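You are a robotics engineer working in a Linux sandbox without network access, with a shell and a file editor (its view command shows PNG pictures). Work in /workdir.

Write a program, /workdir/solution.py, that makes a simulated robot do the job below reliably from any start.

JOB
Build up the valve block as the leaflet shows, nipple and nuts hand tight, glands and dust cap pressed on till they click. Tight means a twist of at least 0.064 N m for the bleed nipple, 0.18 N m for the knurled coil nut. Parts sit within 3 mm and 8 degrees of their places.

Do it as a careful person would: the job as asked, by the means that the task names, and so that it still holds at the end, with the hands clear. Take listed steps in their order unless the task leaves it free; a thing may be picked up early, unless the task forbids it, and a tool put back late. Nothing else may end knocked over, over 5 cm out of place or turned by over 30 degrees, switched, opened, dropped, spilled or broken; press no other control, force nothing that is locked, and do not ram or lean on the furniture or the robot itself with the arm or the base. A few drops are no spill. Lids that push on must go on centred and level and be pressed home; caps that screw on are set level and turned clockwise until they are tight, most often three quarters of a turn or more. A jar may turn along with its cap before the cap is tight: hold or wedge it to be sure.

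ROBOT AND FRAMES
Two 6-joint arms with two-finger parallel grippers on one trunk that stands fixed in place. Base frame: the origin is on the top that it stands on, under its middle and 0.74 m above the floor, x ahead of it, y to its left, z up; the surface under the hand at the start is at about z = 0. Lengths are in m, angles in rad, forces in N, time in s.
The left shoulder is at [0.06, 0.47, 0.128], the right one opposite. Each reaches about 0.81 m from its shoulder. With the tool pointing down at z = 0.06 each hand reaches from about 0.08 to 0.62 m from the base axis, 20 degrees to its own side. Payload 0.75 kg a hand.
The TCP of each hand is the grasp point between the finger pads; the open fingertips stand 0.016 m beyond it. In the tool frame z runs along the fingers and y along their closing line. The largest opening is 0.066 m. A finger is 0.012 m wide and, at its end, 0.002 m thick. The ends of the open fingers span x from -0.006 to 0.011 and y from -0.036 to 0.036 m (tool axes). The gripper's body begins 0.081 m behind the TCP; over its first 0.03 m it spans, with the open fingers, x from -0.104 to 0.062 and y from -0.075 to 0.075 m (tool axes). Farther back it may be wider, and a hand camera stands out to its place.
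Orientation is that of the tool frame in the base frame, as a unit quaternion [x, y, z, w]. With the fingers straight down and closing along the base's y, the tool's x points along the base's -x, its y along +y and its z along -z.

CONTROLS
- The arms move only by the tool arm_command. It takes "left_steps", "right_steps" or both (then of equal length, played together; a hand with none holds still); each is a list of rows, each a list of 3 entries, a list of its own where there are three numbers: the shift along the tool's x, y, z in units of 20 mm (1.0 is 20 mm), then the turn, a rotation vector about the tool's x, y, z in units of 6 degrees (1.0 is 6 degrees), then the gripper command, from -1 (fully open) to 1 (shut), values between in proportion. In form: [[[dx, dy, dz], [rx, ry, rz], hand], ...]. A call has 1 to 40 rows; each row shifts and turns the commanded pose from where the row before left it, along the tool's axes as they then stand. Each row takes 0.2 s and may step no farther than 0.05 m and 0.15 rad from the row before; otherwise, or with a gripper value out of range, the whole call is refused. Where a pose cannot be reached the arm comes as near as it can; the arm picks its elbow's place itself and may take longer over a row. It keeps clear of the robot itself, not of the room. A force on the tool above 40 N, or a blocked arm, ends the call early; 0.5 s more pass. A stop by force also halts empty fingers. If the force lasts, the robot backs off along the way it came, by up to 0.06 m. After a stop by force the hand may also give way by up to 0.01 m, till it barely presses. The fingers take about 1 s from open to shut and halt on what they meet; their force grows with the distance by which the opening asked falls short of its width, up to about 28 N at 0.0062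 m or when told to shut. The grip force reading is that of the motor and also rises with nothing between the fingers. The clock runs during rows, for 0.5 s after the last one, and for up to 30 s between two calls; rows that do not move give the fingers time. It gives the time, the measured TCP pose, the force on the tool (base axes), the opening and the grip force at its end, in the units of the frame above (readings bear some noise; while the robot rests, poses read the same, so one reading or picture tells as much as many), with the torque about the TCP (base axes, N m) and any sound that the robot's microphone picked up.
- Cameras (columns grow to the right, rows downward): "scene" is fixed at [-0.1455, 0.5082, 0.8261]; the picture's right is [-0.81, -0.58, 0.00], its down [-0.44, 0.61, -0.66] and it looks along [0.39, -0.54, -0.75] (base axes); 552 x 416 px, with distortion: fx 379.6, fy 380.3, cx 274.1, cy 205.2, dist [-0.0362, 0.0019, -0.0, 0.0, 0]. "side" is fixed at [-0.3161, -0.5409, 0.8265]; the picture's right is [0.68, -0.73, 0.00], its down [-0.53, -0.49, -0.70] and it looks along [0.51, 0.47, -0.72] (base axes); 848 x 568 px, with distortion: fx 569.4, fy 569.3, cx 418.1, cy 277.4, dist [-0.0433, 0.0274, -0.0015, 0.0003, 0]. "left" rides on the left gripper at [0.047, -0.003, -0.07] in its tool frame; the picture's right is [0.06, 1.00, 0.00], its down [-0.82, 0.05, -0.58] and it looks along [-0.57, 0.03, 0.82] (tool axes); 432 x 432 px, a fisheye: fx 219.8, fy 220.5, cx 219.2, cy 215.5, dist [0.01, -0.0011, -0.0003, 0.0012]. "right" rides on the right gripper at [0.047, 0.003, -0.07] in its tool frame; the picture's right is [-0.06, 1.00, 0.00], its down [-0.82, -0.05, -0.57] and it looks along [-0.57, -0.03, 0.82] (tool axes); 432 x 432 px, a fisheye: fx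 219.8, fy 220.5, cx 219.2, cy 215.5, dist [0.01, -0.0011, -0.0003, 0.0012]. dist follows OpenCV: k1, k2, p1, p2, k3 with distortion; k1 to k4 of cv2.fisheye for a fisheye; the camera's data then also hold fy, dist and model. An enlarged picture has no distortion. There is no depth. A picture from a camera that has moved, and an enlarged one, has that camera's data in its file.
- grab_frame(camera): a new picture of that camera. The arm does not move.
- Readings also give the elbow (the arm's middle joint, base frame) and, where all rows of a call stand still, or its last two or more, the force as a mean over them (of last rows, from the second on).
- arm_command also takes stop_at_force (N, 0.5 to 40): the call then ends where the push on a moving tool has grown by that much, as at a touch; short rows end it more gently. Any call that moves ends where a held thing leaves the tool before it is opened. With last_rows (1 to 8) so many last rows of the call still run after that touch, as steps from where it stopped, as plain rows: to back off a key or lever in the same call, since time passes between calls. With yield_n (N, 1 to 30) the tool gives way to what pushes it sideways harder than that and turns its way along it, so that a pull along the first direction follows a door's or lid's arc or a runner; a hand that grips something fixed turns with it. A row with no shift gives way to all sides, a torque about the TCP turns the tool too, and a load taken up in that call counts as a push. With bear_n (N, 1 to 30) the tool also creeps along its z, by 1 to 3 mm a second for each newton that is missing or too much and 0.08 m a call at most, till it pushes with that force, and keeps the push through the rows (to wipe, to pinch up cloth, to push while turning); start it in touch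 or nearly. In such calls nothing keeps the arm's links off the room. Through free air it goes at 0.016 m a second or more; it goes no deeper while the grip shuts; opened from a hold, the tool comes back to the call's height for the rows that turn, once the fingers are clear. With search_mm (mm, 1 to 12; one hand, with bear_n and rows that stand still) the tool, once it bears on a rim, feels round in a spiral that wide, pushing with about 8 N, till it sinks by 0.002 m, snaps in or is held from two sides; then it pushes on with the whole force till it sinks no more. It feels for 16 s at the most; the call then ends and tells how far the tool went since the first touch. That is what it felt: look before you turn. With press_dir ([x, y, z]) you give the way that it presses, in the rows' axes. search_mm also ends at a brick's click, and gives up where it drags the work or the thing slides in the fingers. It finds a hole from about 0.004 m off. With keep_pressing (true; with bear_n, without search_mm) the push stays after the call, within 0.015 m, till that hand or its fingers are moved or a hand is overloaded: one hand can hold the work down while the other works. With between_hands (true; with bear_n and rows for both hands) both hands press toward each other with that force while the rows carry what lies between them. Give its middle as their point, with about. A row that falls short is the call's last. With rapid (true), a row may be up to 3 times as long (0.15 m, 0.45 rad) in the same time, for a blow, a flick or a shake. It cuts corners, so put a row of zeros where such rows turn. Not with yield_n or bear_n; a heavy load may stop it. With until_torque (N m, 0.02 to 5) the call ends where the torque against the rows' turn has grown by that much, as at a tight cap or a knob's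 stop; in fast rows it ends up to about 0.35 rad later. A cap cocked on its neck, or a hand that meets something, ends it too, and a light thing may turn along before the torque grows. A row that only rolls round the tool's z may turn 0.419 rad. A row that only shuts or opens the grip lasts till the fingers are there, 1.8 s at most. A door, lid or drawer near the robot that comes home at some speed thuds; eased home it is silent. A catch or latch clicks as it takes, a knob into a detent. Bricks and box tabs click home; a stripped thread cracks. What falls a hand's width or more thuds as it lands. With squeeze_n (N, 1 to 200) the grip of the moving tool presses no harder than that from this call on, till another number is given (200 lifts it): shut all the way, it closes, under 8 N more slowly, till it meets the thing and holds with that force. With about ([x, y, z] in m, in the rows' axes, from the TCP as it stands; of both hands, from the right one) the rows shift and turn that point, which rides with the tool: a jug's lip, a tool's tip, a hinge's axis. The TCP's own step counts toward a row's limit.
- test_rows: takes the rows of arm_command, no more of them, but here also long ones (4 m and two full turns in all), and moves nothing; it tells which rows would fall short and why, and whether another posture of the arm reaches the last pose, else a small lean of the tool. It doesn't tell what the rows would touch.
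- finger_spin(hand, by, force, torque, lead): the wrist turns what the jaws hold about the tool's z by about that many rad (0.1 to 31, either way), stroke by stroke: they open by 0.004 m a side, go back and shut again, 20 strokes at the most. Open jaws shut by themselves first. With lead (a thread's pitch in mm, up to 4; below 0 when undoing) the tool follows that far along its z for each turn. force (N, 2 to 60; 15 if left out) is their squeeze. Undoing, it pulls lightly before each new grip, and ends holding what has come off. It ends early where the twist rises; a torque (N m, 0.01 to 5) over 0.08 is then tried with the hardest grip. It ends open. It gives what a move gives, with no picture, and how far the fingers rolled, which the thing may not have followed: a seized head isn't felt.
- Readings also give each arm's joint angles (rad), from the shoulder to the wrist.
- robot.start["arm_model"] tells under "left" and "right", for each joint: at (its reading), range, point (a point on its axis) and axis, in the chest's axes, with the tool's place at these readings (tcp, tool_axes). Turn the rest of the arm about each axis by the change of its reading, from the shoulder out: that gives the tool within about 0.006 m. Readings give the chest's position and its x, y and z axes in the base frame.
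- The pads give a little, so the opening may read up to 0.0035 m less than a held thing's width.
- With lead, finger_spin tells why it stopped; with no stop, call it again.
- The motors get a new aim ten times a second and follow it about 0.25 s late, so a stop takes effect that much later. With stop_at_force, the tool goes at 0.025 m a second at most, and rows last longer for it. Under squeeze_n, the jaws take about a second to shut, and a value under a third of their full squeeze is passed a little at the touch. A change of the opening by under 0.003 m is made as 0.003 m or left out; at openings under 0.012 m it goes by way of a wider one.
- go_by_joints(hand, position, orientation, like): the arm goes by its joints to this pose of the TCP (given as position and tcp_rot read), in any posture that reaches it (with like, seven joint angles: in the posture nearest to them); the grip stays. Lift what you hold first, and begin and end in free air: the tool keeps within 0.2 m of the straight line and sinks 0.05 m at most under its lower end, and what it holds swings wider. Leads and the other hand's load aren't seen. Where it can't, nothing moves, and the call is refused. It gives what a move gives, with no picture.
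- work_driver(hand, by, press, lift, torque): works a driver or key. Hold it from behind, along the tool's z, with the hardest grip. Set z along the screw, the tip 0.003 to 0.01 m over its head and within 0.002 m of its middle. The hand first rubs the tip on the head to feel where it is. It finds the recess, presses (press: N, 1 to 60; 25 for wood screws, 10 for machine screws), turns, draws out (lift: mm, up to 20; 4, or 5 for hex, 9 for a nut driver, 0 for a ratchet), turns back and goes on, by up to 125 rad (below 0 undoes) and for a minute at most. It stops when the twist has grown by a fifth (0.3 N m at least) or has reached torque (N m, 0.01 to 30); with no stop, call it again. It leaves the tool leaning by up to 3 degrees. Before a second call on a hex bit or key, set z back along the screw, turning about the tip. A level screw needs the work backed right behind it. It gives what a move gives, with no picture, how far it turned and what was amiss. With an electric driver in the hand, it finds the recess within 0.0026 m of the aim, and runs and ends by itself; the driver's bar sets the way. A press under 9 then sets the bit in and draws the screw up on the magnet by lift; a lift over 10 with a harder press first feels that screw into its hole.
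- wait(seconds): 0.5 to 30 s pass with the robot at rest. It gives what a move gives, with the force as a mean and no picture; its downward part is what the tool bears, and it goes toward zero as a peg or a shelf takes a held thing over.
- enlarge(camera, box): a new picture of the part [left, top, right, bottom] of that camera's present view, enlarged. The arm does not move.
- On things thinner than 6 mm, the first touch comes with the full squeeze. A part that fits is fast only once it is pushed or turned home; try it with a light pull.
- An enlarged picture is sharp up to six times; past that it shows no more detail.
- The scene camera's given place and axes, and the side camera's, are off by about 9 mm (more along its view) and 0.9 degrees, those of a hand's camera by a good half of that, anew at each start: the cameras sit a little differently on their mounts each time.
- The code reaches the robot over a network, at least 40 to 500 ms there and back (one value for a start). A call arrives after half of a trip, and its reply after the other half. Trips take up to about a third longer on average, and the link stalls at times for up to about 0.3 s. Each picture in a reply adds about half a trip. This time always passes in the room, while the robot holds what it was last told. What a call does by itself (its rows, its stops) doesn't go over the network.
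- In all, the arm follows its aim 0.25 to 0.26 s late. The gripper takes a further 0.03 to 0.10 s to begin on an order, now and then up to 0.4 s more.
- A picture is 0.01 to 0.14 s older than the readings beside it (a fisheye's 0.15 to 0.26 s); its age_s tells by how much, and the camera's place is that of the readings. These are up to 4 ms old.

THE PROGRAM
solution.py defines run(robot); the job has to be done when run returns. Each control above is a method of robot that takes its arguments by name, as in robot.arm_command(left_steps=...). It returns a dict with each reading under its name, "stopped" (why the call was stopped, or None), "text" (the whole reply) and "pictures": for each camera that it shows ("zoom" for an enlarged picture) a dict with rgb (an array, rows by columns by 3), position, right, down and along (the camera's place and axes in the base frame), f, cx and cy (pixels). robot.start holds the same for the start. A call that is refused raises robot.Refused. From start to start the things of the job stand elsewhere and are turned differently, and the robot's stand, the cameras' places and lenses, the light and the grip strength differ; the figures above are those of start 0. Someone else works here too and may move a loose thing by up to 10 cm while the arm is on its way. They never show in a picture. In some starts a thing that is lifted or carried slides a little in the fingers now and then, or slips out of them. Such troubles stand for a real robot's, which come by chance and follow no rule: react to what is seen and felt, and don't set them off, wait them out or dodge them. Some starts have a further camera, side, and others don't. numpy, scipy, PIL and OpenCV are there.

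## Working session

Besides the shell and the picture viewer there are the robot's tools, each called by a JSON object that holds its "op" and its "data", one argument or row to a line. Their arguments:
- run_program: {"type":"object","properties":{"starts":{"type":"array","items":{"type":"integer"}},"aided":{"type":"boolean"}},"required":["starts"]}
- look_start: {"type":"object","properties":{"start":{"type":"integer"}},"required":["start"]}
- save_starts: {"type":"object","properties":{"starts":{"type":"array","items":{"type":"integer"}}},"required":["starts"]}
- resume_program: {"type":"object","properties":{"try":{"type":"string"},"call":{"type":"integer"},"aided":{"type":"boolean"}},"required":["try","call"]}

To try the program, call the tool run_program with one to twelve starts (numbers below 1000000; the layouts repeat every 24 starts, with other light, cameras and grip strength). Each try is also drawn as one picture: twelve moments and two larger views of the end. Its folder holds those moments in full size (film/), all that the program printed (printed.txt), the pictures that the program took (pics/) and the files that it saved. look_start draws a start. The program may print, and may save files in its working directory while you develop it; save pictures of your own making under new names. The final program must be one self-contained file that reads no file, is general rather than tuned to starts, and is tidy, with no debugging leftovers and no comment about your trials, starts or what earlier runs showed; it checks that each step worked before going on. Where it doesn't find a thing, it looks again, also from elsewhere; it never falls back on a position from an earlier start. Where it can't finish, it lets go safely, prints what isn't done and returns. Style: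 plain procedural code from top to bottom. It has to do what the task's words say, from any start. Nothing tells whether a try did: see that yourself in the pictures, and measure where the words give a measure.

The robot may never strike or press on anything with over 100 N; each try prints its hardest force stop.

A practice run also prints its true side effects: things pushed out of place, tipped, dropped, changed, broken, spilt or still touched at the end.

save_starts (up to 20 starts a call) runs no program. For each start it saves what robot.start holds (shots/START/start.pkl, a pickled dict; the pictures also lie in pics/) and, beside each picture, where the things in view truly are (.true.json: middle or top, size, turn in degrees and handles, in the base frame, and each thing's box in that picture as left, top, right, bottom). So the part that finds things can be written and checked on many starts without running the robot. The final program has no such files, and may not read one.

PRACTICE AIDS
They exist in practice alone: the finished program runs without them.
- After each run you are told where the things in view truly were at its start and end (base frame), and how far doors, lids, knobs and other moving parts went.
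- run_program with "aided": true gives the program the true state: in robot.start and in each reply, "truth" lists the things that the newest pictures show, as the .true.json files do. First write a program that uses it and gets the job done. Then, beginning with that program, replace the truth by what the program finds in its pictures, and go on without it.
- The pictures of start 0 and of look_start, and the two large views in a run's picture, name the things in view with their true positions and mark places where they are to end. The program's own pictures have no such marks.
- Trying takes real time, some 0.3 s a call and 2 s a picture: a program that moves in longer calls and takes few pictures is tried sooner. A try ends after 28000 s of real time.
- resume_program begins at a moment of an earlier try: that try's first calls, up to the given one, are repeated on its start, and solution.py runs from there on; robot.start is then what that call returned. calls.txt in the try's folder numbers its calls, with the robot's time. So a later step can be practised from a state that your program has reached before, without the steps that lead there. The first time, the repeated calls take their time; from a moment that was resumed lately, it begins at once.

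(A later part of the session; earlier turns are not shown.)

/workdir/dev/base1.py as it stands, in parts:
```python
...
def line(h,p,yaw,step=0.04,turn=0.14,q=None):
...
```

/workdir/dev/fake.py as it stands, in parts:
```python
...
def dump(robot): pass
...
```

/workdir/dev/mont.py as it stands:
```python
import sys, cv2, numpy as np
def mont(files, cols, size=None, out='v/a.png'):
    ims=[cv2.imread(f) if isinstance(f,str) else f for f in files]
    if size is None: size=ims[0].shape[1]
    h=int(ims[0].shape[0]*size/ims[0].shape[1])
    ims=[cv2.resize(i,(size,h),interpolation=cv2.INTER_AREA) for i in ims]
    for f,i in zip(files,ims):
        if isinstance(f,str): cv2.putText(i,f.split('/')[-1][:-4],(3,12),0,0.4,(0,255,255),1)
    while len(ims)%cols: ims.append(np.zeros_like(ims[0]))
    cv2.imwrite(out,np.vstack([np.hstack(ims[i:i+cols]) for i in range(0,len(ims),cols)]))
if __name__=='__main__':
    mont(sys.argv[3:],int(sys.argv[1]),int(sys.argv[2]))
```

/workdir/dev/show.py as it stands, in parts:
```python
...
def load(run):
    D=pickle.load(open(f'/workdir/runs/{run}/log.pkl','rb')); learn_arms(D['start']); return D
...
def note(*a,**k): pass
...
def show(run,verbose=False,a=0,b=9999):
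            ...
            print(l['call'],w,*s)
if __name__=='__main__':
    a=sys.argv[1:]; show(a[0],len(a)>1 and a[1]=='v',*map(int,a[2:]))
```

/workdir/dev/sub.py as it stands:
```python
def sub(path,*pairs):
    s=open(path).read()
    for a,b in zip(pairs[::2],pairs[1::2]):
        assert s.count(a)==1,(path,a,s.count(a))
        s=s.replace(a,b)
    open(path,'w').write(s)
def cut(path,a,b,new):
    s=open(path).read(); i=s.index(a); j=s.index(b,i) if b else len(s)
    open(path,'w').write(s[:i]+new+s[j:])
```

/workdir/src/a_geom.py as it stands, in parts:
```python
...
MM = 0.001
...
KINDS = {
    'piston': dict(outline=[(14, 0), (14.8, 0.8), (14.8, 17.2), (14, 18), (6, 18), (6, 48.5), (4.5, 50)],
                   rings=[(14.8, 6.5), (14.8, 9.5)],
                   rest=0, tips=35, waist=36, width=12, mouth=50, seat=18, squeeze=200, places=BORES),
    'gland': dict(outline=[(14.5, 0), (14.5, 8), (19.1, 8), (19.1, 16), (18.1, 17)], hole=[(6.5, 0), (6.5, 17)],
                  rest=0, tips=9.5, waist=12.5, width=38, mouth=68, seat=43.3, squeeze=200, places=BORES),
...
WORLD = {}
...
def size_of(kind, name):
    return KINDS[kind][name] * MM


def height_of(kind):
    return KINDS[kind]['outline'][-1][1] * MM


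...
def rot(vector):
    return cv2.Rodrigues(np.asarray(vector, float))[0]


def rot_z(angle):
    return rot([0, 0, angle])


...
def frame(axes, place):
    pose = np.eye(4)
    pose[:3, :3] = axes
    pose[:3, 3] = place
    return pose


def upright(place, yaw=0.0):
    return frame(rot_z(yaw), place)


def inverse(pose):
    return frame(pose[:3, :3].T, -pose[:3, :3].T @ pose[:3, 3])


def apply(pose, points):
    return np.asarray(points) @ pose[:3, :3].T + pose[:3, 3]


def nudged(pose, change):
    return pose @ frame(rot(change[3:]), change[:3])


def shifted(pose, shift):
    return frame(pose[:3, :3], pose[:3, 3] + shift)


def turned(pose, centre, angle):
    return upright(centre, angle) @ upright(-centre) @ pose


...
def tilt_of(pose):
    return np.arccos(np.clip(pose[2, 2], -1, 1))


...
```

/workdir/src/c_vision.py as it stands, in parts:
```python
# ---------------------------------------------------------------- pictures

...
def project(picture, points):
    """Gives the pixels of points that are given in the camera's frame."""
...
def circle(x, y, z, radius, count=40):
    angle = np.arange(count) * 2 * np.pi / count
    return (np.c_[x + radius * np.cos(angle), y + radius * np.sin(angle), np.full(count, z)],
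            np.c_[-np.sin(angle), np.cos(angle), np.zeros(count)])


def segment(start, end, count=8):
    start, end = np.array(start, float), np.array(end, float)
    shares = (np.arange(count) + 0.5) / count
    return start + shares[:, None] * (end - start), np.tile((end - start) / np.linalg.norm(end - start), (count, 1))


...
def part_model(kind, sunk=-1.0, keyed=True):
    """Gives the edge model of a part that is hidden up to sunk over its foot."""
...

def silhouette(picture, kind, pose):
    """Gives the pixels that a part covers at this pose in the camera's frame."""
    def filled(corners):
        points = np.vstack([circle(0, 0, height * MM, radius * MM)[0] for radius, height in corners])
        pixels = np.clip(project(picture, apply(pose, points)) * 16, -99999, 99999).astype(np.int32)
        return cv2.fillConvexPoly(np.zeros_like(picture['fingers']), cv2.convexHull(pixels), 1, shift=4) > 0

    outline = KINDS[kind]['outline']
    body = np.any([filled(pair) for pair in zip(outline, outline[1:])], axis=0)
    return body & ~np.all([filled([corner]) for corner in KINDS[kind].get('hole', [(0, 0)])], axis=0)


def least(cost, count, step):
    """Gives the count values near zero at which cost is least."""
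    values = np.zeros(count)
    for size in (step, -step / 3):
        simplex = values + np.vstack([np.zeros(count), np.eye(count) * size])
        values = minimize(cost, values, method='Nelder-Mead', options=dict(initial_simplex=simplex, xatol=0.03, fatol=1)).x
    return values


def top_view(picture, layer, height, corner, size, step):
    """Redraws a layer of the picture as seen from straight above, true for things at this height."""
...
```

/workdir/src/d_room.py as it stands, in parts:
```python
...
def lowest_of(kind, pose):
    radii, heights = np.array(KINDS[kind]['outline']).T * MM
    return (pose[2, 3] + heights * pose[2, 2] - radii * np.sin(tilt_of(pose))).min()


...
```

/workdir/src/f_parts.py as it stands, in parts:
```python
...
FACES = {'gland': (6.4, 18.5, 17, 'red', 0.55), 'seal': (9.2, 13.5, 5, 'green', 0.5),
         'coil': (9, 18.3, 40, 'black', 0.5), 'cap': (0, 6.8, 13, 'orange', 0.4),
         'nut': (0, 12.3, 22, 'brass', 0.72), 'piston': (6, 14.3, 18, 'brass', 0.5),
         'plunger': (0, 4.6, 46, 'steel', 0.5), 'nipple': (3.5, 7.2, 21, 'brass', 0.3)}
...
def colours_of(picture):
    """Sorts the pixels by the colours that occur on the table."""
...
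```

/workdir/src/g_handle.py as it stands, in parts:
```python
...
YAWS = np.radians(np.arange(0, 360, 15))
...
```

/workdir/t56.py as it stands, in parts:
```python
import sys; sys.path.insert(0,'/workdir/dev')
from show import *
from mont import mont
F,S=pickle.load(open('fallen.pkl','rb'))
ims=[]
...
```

View /workdir/v/a.png

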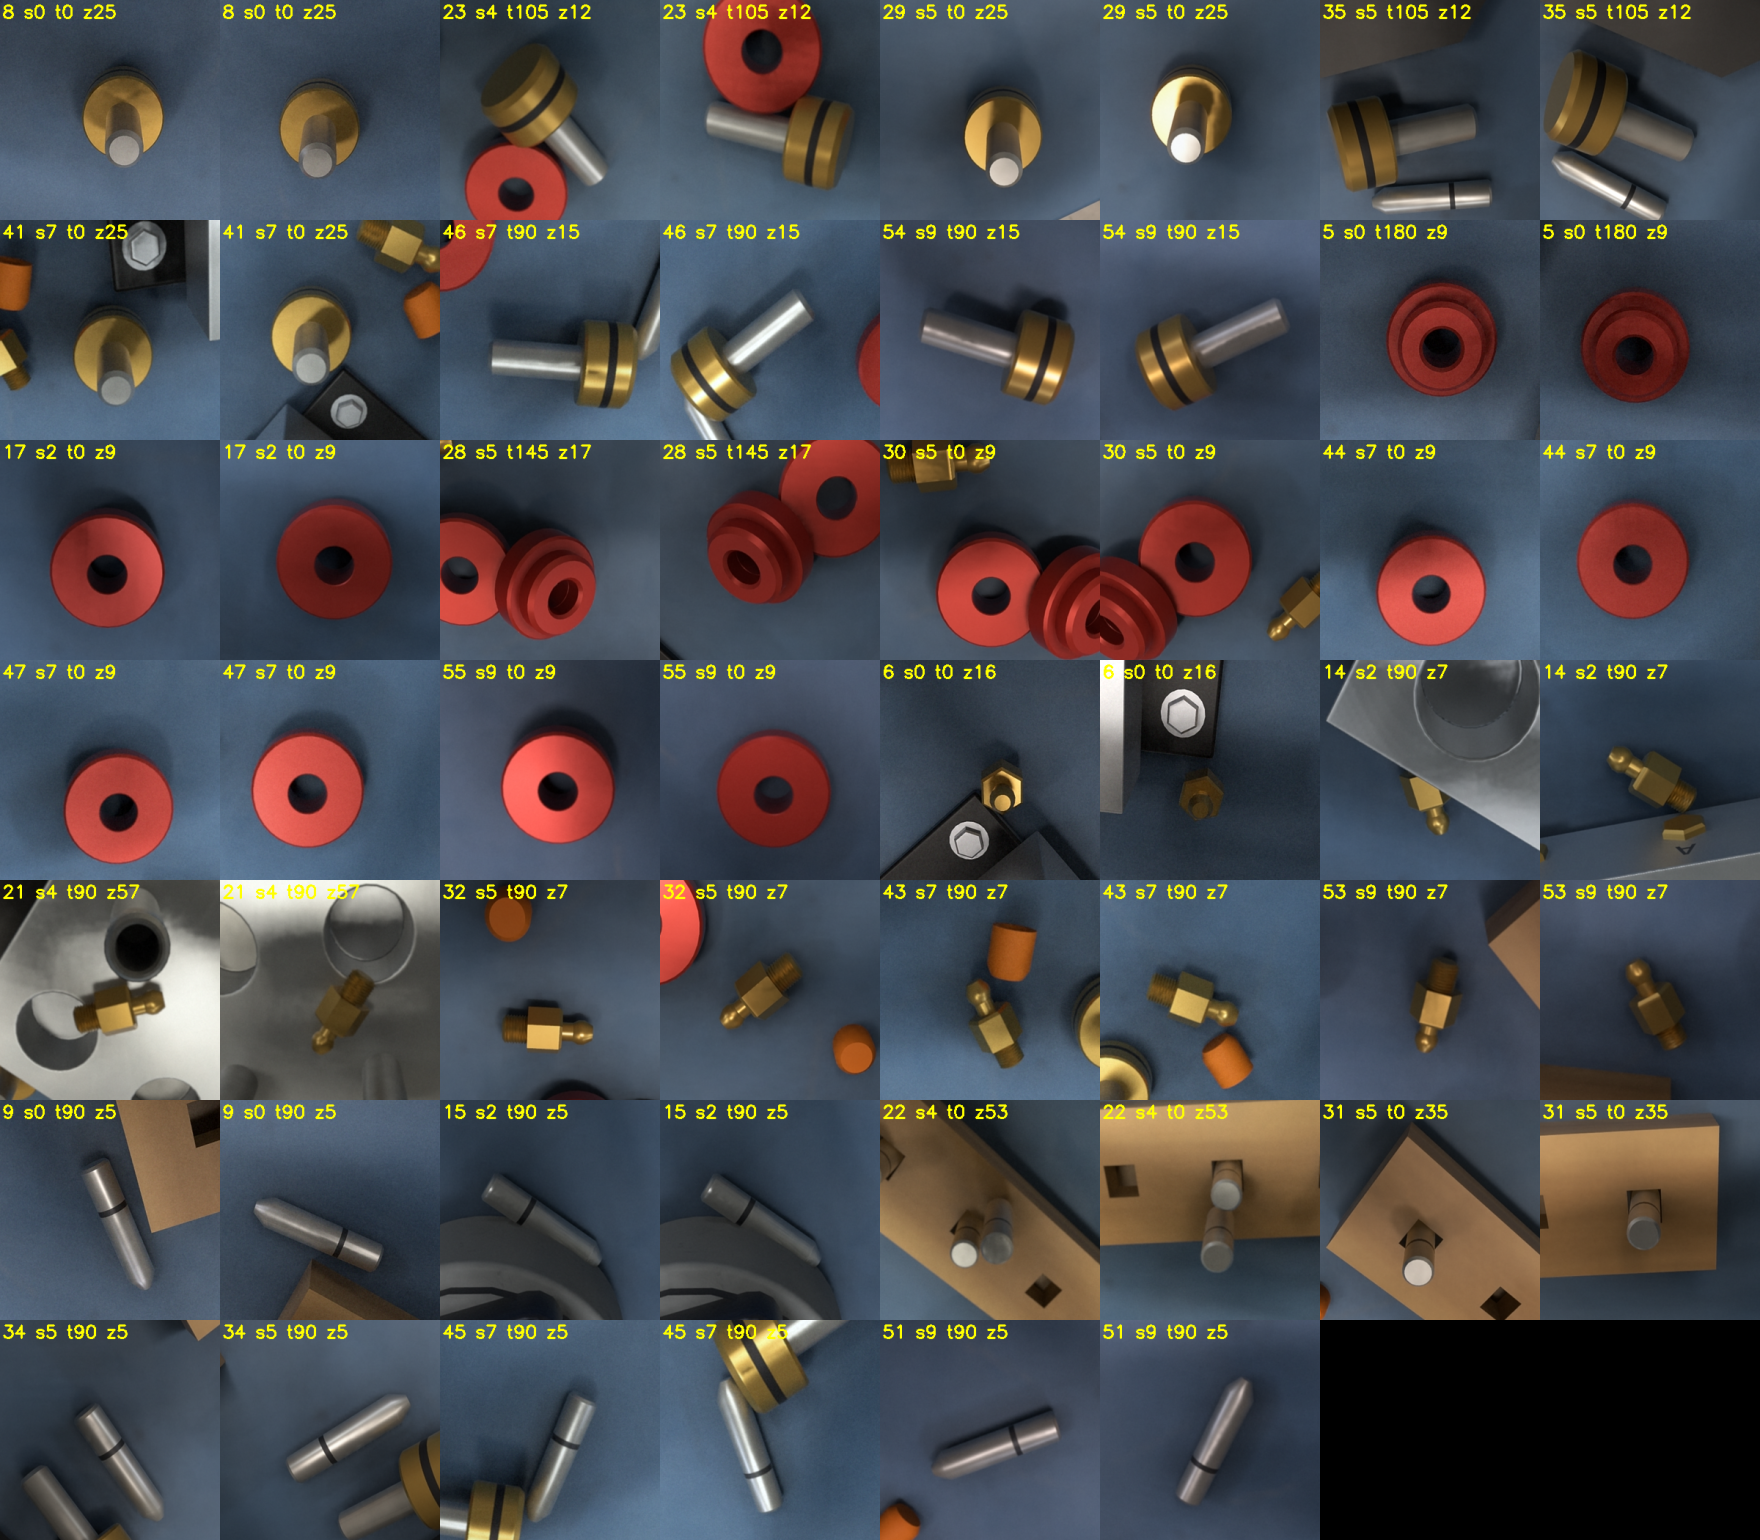

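```bash
cd /workdir; cat dev/sub.py; cp -r src dev/src_ctx7; cat > src/f_rest.py <<'E'


# ---------------------------------------------------------------- parts that have fallen

# Further colours that a part shows, and the tilts in degrees at which it may come to rest.
ALSO = {'piston': ('steel', 'black'), 'coil': ('yellow', 'grey'), 'plunger': ('grey',)}
TILTS = {'piston': (0, 90, 105, 180), 'gland': (0, 30, 60, 90, 145, 180), 'seal': (0, 30)}


def middle_of(kind, pose):
    return apply(pose, [0, 0, height_of(kind) / 2])


def lying(kind, axes, spot, ground):
    """Gives the pose in which a part with these axes rests on the ground with its middle over spot."""
    pose = frame(axes, [0, 0, 0])
    return frame(axes, np.r_[spot[:2] - middle_of(kind, pose)[:2], ground - lowest_of(kind, pose)])


def known_pixels(picture):
    """Gives the pixels that the fingers, the standing parts and the fitted parts cover."""
    things = [(part['kind'], part['pose']) for part in WORLD['parts'] if not part.get('fell')]
    things += [(kind, WORLD['block'] @ upright([*place, size_of(kind, 'seat')])) for kind, place in WORLD['fitted']]
    covered = picture['fingers'] > 0
    for kind, pose in things:
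        covered |= silhouette(picture, kind, inverse(picture['pose']) @ pose)
    return cv2.dilate(covered.astype(np.uint8), np.ones((7, 7))) > 0


def likeness(picture, kind):
    """Gives for each pixel how much its colour speaks for this part."""
    colours = colours_of(picture)
    also = np.any([colours[name] for name in (FACES[kind][3], *ALSO.get(kind, ()))], axis=0)
    layer = np.select([known_pixels(picture), colours[FACES[kind][3]], also, colours['blue']], [0, 1, 0.6, -1], -0.5)
    return layer.astype(np.float32)


def cover_match(pictures, layers, kind, pose):
    return sum(layer[silhouette(picture, kind, inverse(picture['pose']) @ pose)].sum()
               for picture, layer in zip(pictures, layers))


def best_spot(pictures, layers, kind, pose):
    """Slides a part over its ground to where its outline covers the most of its colours."""
    middle, match = middle_of(kind, pose), 0
    for picture, layer in zip(pictures, layers):
        seen = inverse(picture['pose']) @ pose
        anchor = np.clip(project(picture, middle_of(kind, seen)[None])[0], 0, len(layer) - 1).astype(int)
        sums = cv2.filter2D(layer, -1, silhouette(picture, kind, seen).astype(np.float32), anchor=tuple(anchor.tolist()),
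                            borderType=cv2.BORDER_CONSTANT)
        match = match + top_view(picture, sums, middle[2], middle[:2] - 25 * MM, (51, 51), MM)
    v, u = np.unravel_index(match.argmax(), match.shape)
    return match.max(), shifted(pose, np.array([u - 25, v - 25, 0]) * MM)


def best_rest(pictures, kind, spot, ground):
    """Finds how a part lies near spot. Gives its pose and how well its colours and its edges match."""
    layers, model = [likeness(picture, kind) for picture in pictures], part_model(kind, keyed=kind == 'coil')
    half = upright([0, 0, height_of(kind) / 2])

    def cover(pose):
        return cover_match(pictures, layers, kind, pose)

    def moved(pose, values):
        return nudged(pose @ half, np.r_[values[:3] * MM, values[3:] * 0.06, np.zeros(6 - len(values))]) @ inverse(half)

    def edges(pose):
        seens = [inverse(picture['pose']) @ pose for picture in pictures]
        lines = [model(inverse(seen)[:3, 3]) for seen in seens]
        return sum(map(edge_match, pictures, seens, lines)) / sum(len(line[0]) for line in lines)

    guesses = []
    for tilt in np.radians(TILTS.get(kind, (0, 90, 180))):
        rests = [lying(kind, rot_z(yaw) @ rot([0, tilt, 0]), spot, ground) for yaw in (YAWS if np.sin(tilt) > 0.1 else [0])]
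        pose = max((best_spot(pictures, layers, kind, pose) for pose in rests), key=lambda result: result[0])[1]
        guesses += [pose] + [turned(pose, middle_of(kind, pose), np.pi)] * int(abs(np.cos(tilt)) < 0.1)
    if kind == 'coil':
        guesses = [max((pose @ upright([0, 0, 0], turn) for turn in YAWS), key=cover) for pose in guesses]
    guesses = sorted(guesses, key=cover)[-4:]
    poses = [moved(pose, least(lambda values: values @ values - cover(moved(pose, values)), 5 + (kind == 'coil'), 1.5))
             for pose in guesses]
    area = max(cover_match(pictures, np.ones_like(layers), kind, pose) for pose in poses)
    results = [(pose, cover(pose) / max(area, 1), edges(pose)) for pose in poses]
    note('rests', kind=kind, results=results)
    return max(results, key=lambda result: result[1] + 0.3 * result[2])
E
python3 - <<'E'
import sys; sys.path.insert(0,'/workdir')
from dev.sub import *
cut('src/c_vision.py','def silhouette(','def least(','''def silhouette(picture, kind, pose):
    """Gives the pixels that a part covers at this pose in the camera's frame."""
    def filled(pieces):
        mask = np.zeros_like(picture['fingers'])
        for points in pieces:
            pixels = np.clip(project(picture, apply(pose, points)) * 16, -99999, 99999).astype(np.int32)
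            cv2.fillConvexPoly(mask, cv2.convexHull(pixels), 1, shift=4)
        return mask

    def rims(name):
        return [UNIT_CIRCLE * radius * MM + [0, 0, height * MM] for radius, height in KINDS[kind].get(name, [(0, 0)])]

    body = filled([np.vstack(pair) for pair in zip(rims('outline'), rims('outline')[1:])] + [CONNECTOR] * (kind == 'coil'))
    return body > filled(rims('hole')[:1]) & filled(rims('hole')[-1:])


''')
sub('src/c_vision.py','''def segment(start''','''UNIT_CIRCLE = circle(0, 0, 0, 1)[0]
CONNECTOR = np.array([(x, y, z) for x in (-7, 7) for y in (18, 28.8) for z in (24, 36)]) * MM


def segment(start''')
E
cat > t57.py <<'E'
import sys,time; sys.path.insert(0,'/workdir/dev')
from show import *
import show
from mont import mont
from multiprocessing import Pool
cv2.setNumThreads(1)
F,S=pickle.load(open('fallen.pkl','rb'))
def one(i):
    f=F[i]; s=S[f['n']]; WORLD.clear(); WORLD.update(pickle.loads(pickle.dumps(s['world']))); t=f['truth']; c=np.array(t['centre']); R=[]
    show.note=lambda w,**k: R.extend(k['results'])
    WORLD['parts']=[p for p in WORLD['parts'] if np.hypot(*(p['pose'][:2,3]-c[:2]))>.012]
    P=[dict(p,soft=cv2.GaussianBlur(np.sqrt(p['rgb'].astype(np.float32))*16,(0,0),0.9)) for p in f['pictures']]
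    ground=0 if c[2]<.028 else .0305 if f['kind']=='plunger' else .05
    t0=time.time(); pose,cv,ed=best_rest(P,f['kind'],c+np.random.default_rng(i).uniform(-.008,.008,3),ground)
    ims=[]
    for p in P:
        im=p['rgb'][...,::-1].copy(); seen=inverse(p['pose'])@pose
        for u,v in project(p,apply(seen,part_model(f['kind'],keyed=f['kind']=='coil')(inverse(seen)[:3,3])[0])): cv2.circle(im,(int(u),int(v)),1,(255,255,0),-1)
        im=im[66:366,66:366].copy(); cv2.putText(im,'%d t%.0f>%.0f'%(i,t.get('tilt',0),np.degrees(tilt_of(pose))),(3,24),0,.8,(0,255,255),2); ims.append(im)
    return '%2d s%d %-7s t%3.0f>%3.0f dz%+5.1f low%+5.1f %2.0fs | %s'%(i,f['n'],f['kind'],t.get('tilt',0),np.degrees(tilt_of(pose)),(middle_of(f['kind'],pose)[2]-c[2])*1000,(lowest_of(f['kind'],pose)-ground)*1000,time.time()-t0,
        '  '.join('%3.0f:%.2f/%.2f'%(np.degrees(tilt_of(p)),a,b) for p,a,b in sorted(R,key=lambda r:-r[1]-.3*r[2]))),ims,pose
if __name__=='__main__':
    I=[i for k in sys.argv[1].split(',') for i,f in enumerate(F) if f['kind']==k or k==str(i)]
    R=Pool(2).map(one,I,1)
    for r in R: print(r[0])
    mont([im for r in R for im in r[1]],8 if len(R)>6 else 4,220 if len(R)>6 else 400); pickle.dump({i:r[2] for i,r in zip(I,R)},open('rest.pkl','wb'))
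E
python3 t57.py nut,coil,cap
```

```text
def sub(path,*pairs):
    s=open(path).read()
    for a,b in zip(pairs[::2],pairs[1::2]):
        assert s.count(a)==1,(path,a,s.count(a))
        s=s.replace(a,b)
    open(path,'w').write(s)
def cut(path,a,b,new):
    s=open(path).read(); i=s.index(a); j=s.index(b,i) if b else len(s)
    open(path,'w').write(s[:i]+new+s[j:])
 2 s0 nut     t  0>178 dz -1.4 low -1.9  2s | 178:0.80/0.72    2:0.80/0.71   90:0.73/0.30   90:0.73/0.29
10 s2 nut     t 90> 91 dz -1.5 low -1.7  2s |  91:0.92/0.61   88:0.92/0.56    9:0.85/0.48  170:0.85/0.47
24 s5 nut     t 90>135 dz+28.3 low+25.4  2s | 135:0.73/0.13   89:0.54/0.53   91:0.54/0.41    7:0.49/0.39
 0 s0 coil    t  0> 33 dz+27.2 low+20.8  3s |  33:0.78/0.22  156:0.79/0.19  105:0.76/0.18   68:0.72/0.23
 3 s0 coil    t 90> 90 dz +3.4 low +1.2  2s |  90:0.81/0.63   91:0.74/0.65  172:0.71/0.24    6:0.68/0.22
13 s2 coil    t 11>136 dz+25.5 low+20.9  3s | 136:0.76/0.11   79:0.74/0.11   10:0.59/0.61  171:0.57/0.63
18 s4 coil    t180> 32 dz+39.4 low+33.1  3s |  32:0.80/0.16  151:0.79/0.17  104:0.77/0.12   78:0.73/0.13
27 s5 coil    t 90> 77 dz +4.3 low -1.4  2s |  77:0.80/0.39  112:0.82/0.17   34:0.81/0.20  159:0.74/0.14
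36 s7 coil    t  0>  2 dz +0.6 low +0.1  2s |   2:0.73/0.75  179:0.68/0.75   82:0.61/0.24  104:0.59/0.23
37 s7 coil    t  0>  1 dz +0.7 low +0.3  2s |   1:0.67/0.72  178:0.60/0.59   80:0.59/0.24  100:0.59/0.23
39 s7 coil    t 90> 91 dz +0.1 low -1.3  2s |  91:0.87/0.56   89:0.81/0.63  156:0.83/0.26   16:0.79/0.26
50 s9 coil    t 90> 56 dz+31.9 low+25.7  3s |  56:0.86/0.10  100:0.85/0.10  125:0.80/0.14   47:0.79/0.12
 7 s0 cap     t 90> 90 dz +0.6 low +0.4  2s |  90:0.93/0.68   94:0.90/0.48  168:0.83/0.54   15:0.84/0.49
16 s2 cap     t  0>177 dz -2.2 low -2.0  2s | 177:0.78/0.85    2:0.78/0.84   99:0.65/0.37   80:0.65/0.31
33 s5 cap     t  0>  1 dz +1.2 low +1.6  2s |   1:0.82/0.85  179:0.82/0.83   94:0.69/0.31   86:0.70/0.25
42 s7 cap     t 90> 91 dz +2.0 low +1.7  2s |  91:0.88/0.68  173:0.82/0.67   91:0.86/0.47    6:0.82/0.53
52 s9 cap     t 90> 89 dz +0.7 low +0.4  2s |  89:0.88/0.67   90:0.86/0.48  173:0.82/0.56    6:0.82/0.50
```

View /workdir/v/a.png

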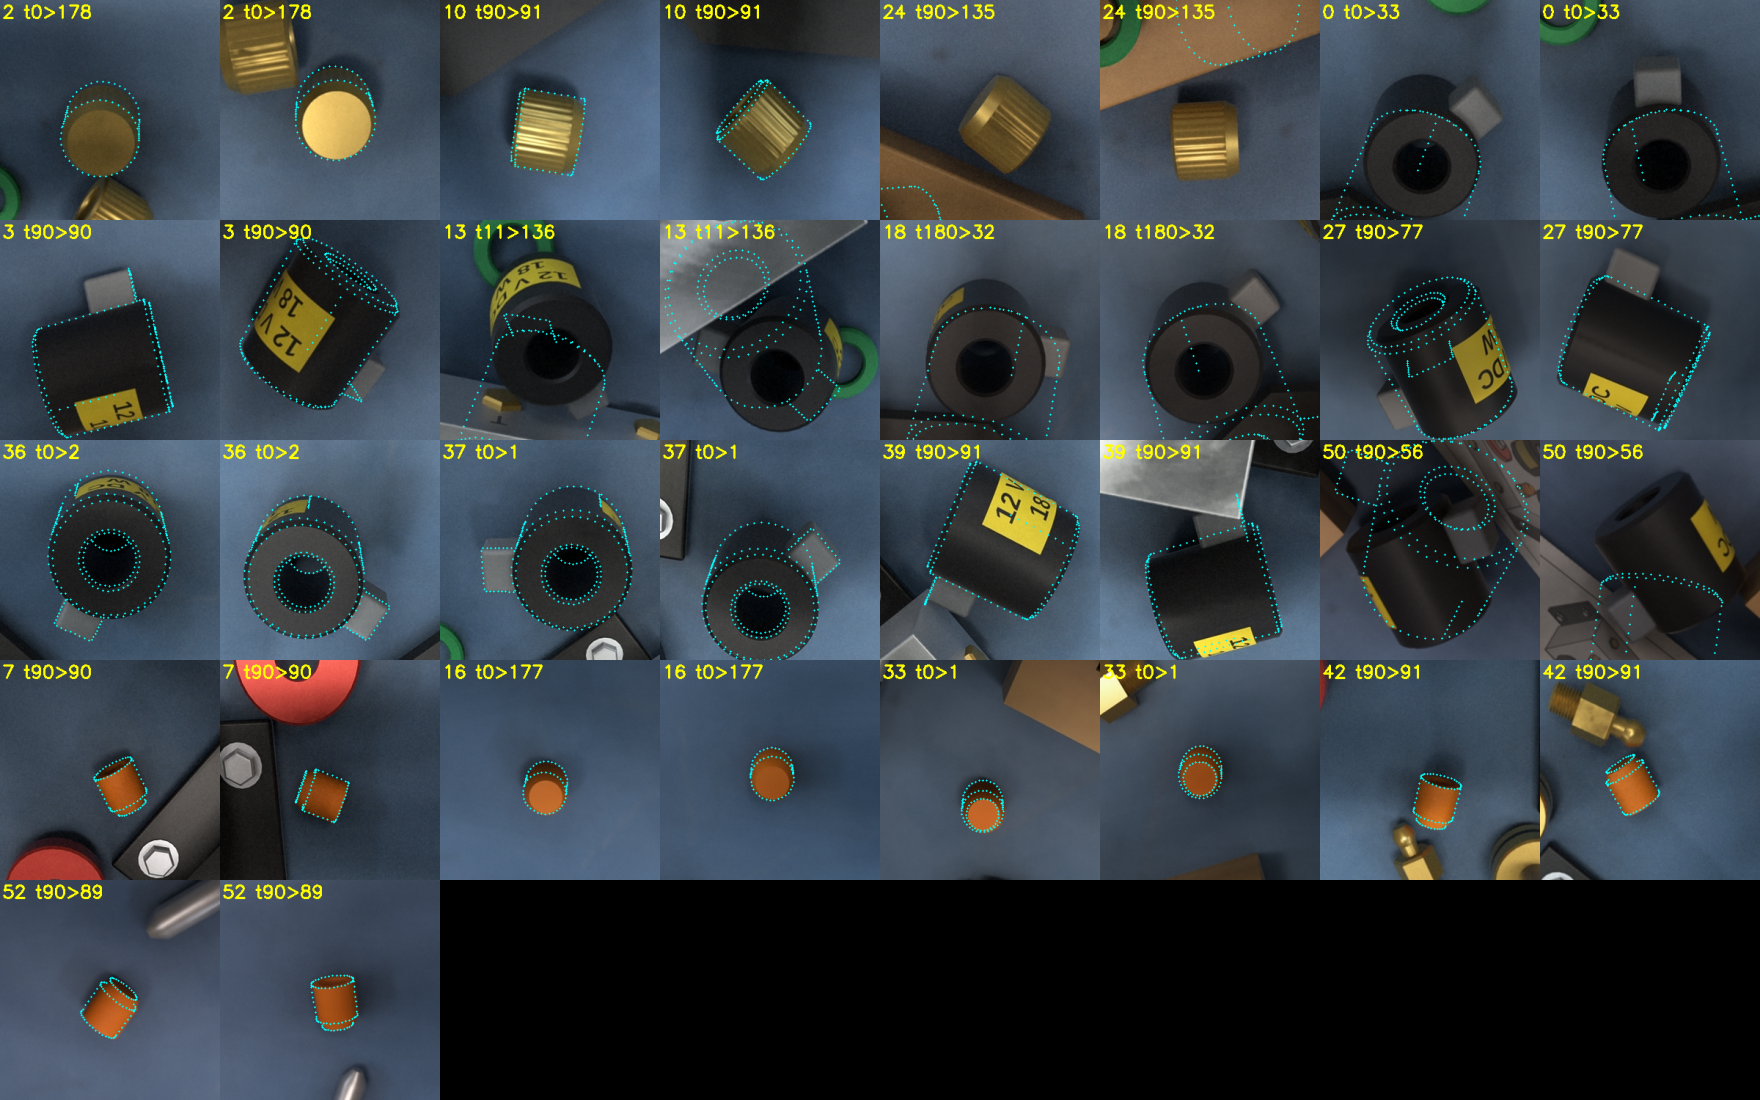

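```bash
cd /workdir; python3 t57.py 10,3,39,7,51,54,53,28 | cut -c1-120; cat > t58.py <<'E'
import sys; sys.path.insert(0,'/workdir/dev')
from show import *
from mont import mont
F,S=pickle.load(open('fallen.pkl','rb')); R=pickle.load(open('rest.pkl','rb')); ims=[]
for i,pose in R.items():
    if i==28: continue
    k=F[i]['kind']; H=height_of(k)
    for p in F[i]['pictures']:
        seen=inverse(p['pose'])@pose; eye=inverse(seen)[:3,3]; side=np.cross([0,0,1],eye); side/=np.linalg.norm(side)
        half={'coil':32,'piston':28,'plunger':26,'nipple':18,'nut':15,'cap':10}[k]; n=440
        g=(np.arange(n)+.5)/n*2*half-half; a,b=np.meshgrid(g,g[::-1])
        P=a.reshape(-1,1)*side*MM+np.array([0,0,1])*(b.reshape(-1,1)*MM+H/2)
        G=project(p,apply(seen,P)).astype(np.float32).reshape(n,n,2); im=cv2.remap(np.clip(p['rgb'][...,::-1].astype(np.float32)*1.5,0,255).astype(np.uint8),G[...,0],G[...,1],cv2.INTER_CUBIC)
        f=lambda r,z:(int((r+half)/2/half*n),int((half-(z-H*500))/2/half*n))
        for z in range(0,int(H*1000)+1,2): cv2.line(im,(0,f(0,z)[1]),(20 if z%10==0 else 8,f(0,z)[1]),(0,255,255))
        for r in range(-30,31,2): cv2.line(im,(f(r,0)[0],0),(f(r,0)[0],20 if r%10==0 else 8),(0,255,255))
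        for s in (1,-1):
            for r,z in KINDS[k]['outline']: cv2.circle(im,f(s*r,z),2,(255,255,0),-1)
        ims.append(im)
mont(ims,4,440)
E
python3 t58.py
```

```text
10 s2 nut     t 90> 91 dz -1.5 low -1.7  2s |  91:0.92/0.61   88:0.92/0.56    9:0.85/0.48  170:0.85/0.47
 3 s0 coil    t 90> 90 dz +3.4 low +1.2  2s |  90:0.81/0.63   91:0.74/0.65  172:0.71/0.24    6:0.68/0.22
39 s7 coil    t 90> 91 dz +0.1 low -1.3  2s |  91:0.87/0.56   89:0.81/0.63  156:0.83/0.26   16:0.79/0.26
 7 s0 cap     t 90> 90 dz +0.6 low +0.4  2s |  90:0.93/0.68   94:0.90/0.48  168:0.83/0.54   15:0.84/0.49
51 s9 plunger t 90> 92 dz +1.9 low +1.1  2s |  92:0.68/0.48   84:0.67/0.40   89:0.67/0.27   88:0.66/0.23
54 s9 piston  t 90> 89 dz +0.6 low +0.3  3s |  89:0.69/0.58   89:0.69/0.58    5:0.49/0.22   86:0.15/0.16
53 s9 nipple  t 90> 92 dz +0.2 low +0.1  2s |  92:0.88/0.36   82:0.79/0.18   68:0.79/0.15  169:0.59/0.28
28 s5 gland   t145>147 dz +0.0 low -0.1  5s | 147:0.80/0.76   28:0.79/0.69   28:0.79/0.69   46:0.78/0.44
```

View /workdir/v/a.png

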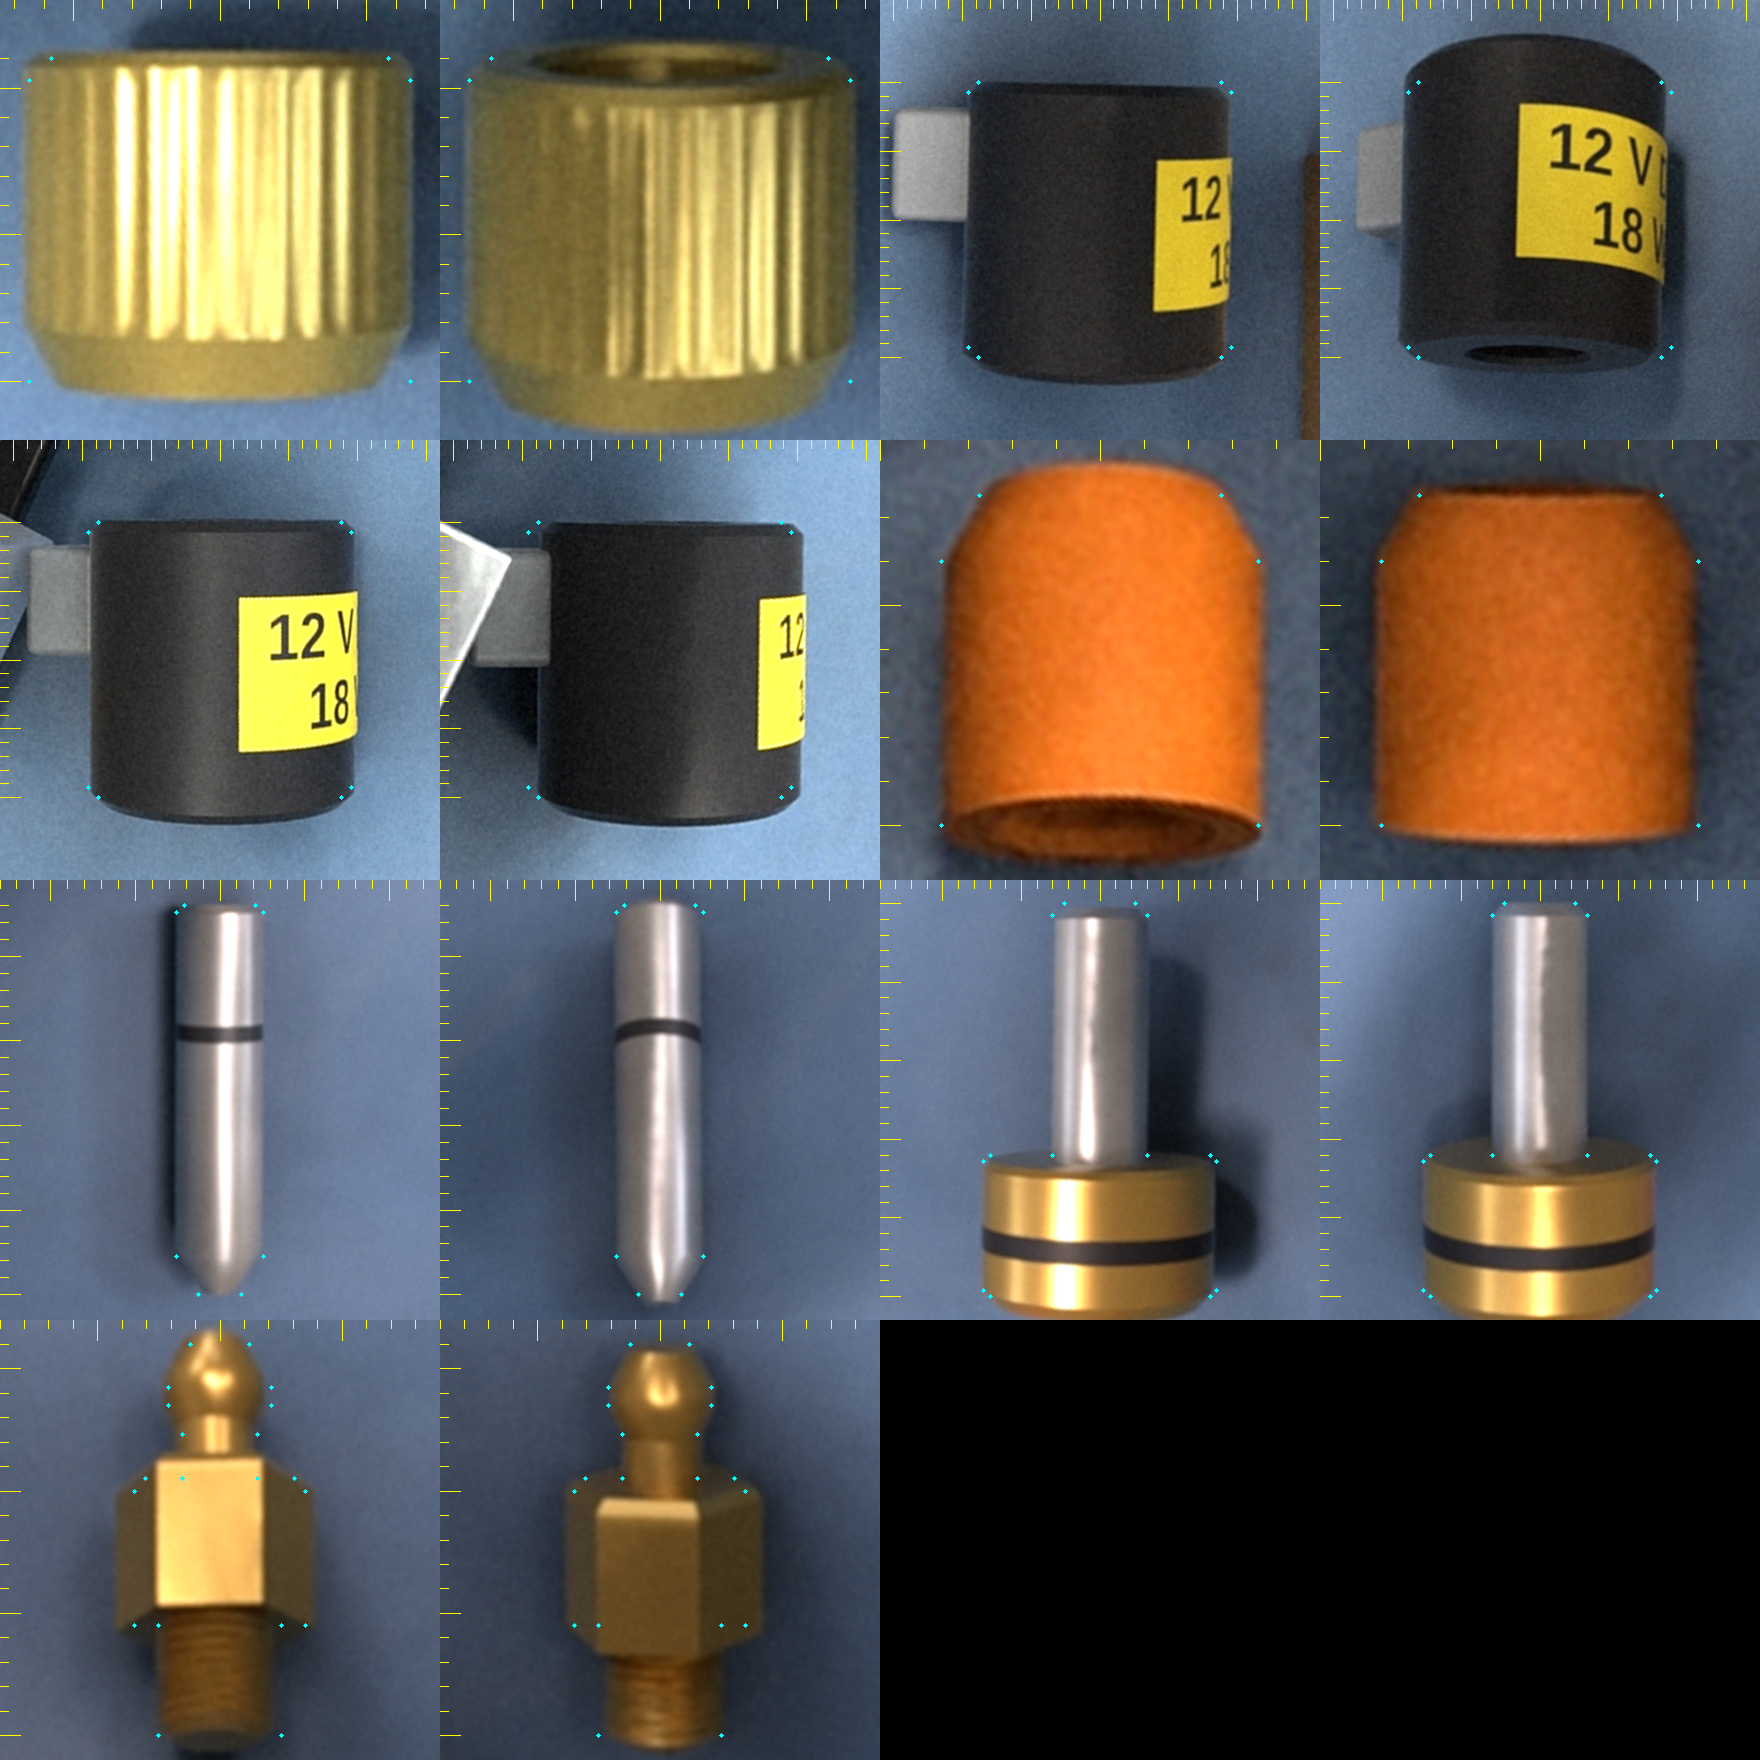

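```bash
cd /workdir; cat t51.py | head -40; python3 t51.py 2>&1 | tail -12
```

```text
from t50 import *
import collections
NOTE=[]
def note(w,**k): NOTE.append(k)
import show; show.note=note
R=collections.defaultdict(list)
for a in A:
    if a['kind'] not in sys.argv[1:]: continue
    p=soft(a); WORLD['fitted']=a['fitted']; WORLD['block']=a['wb']; kind=a['kind']
    known=(kind,a['place']) in a['fitted']
    loc=measure_in_place(p,a['block'],kind,a['place'],known)
    spot=spot_of(a['place'],0); T=[t for t in a['truth'] if t['kind']==kind and np.hypot(*(t['centre'][:2]-spot[:2]))<.015]
    s='%d:%d '%(a['n'],a['call'])
    if loc is None: s+='none'+('!' if T else '')
    else:
        s+='z%+.0f'%(loc[2,3]*1000-KINDS[kind]['seat'])
        if not T: s+='?'
        else:
            s+='(%+.0f)'%(T[0]['centre'][2]*1000-height_of(kind)*500-KINDS[kind]['seat'])
            if kind=='coil': ty=np.degrees(wrap(np.radians(T[0]['yaw'])-np.sign(yaw_of(a['wb']))*np.pi/2)); s+=' y%+.0f(%+.0f)%s'%(np.degrees(yaw_of(loc)),ty,'k'*known)
    R[kind].append(s)
for k,v in R.items(): print(k,' | '.join(v))
```

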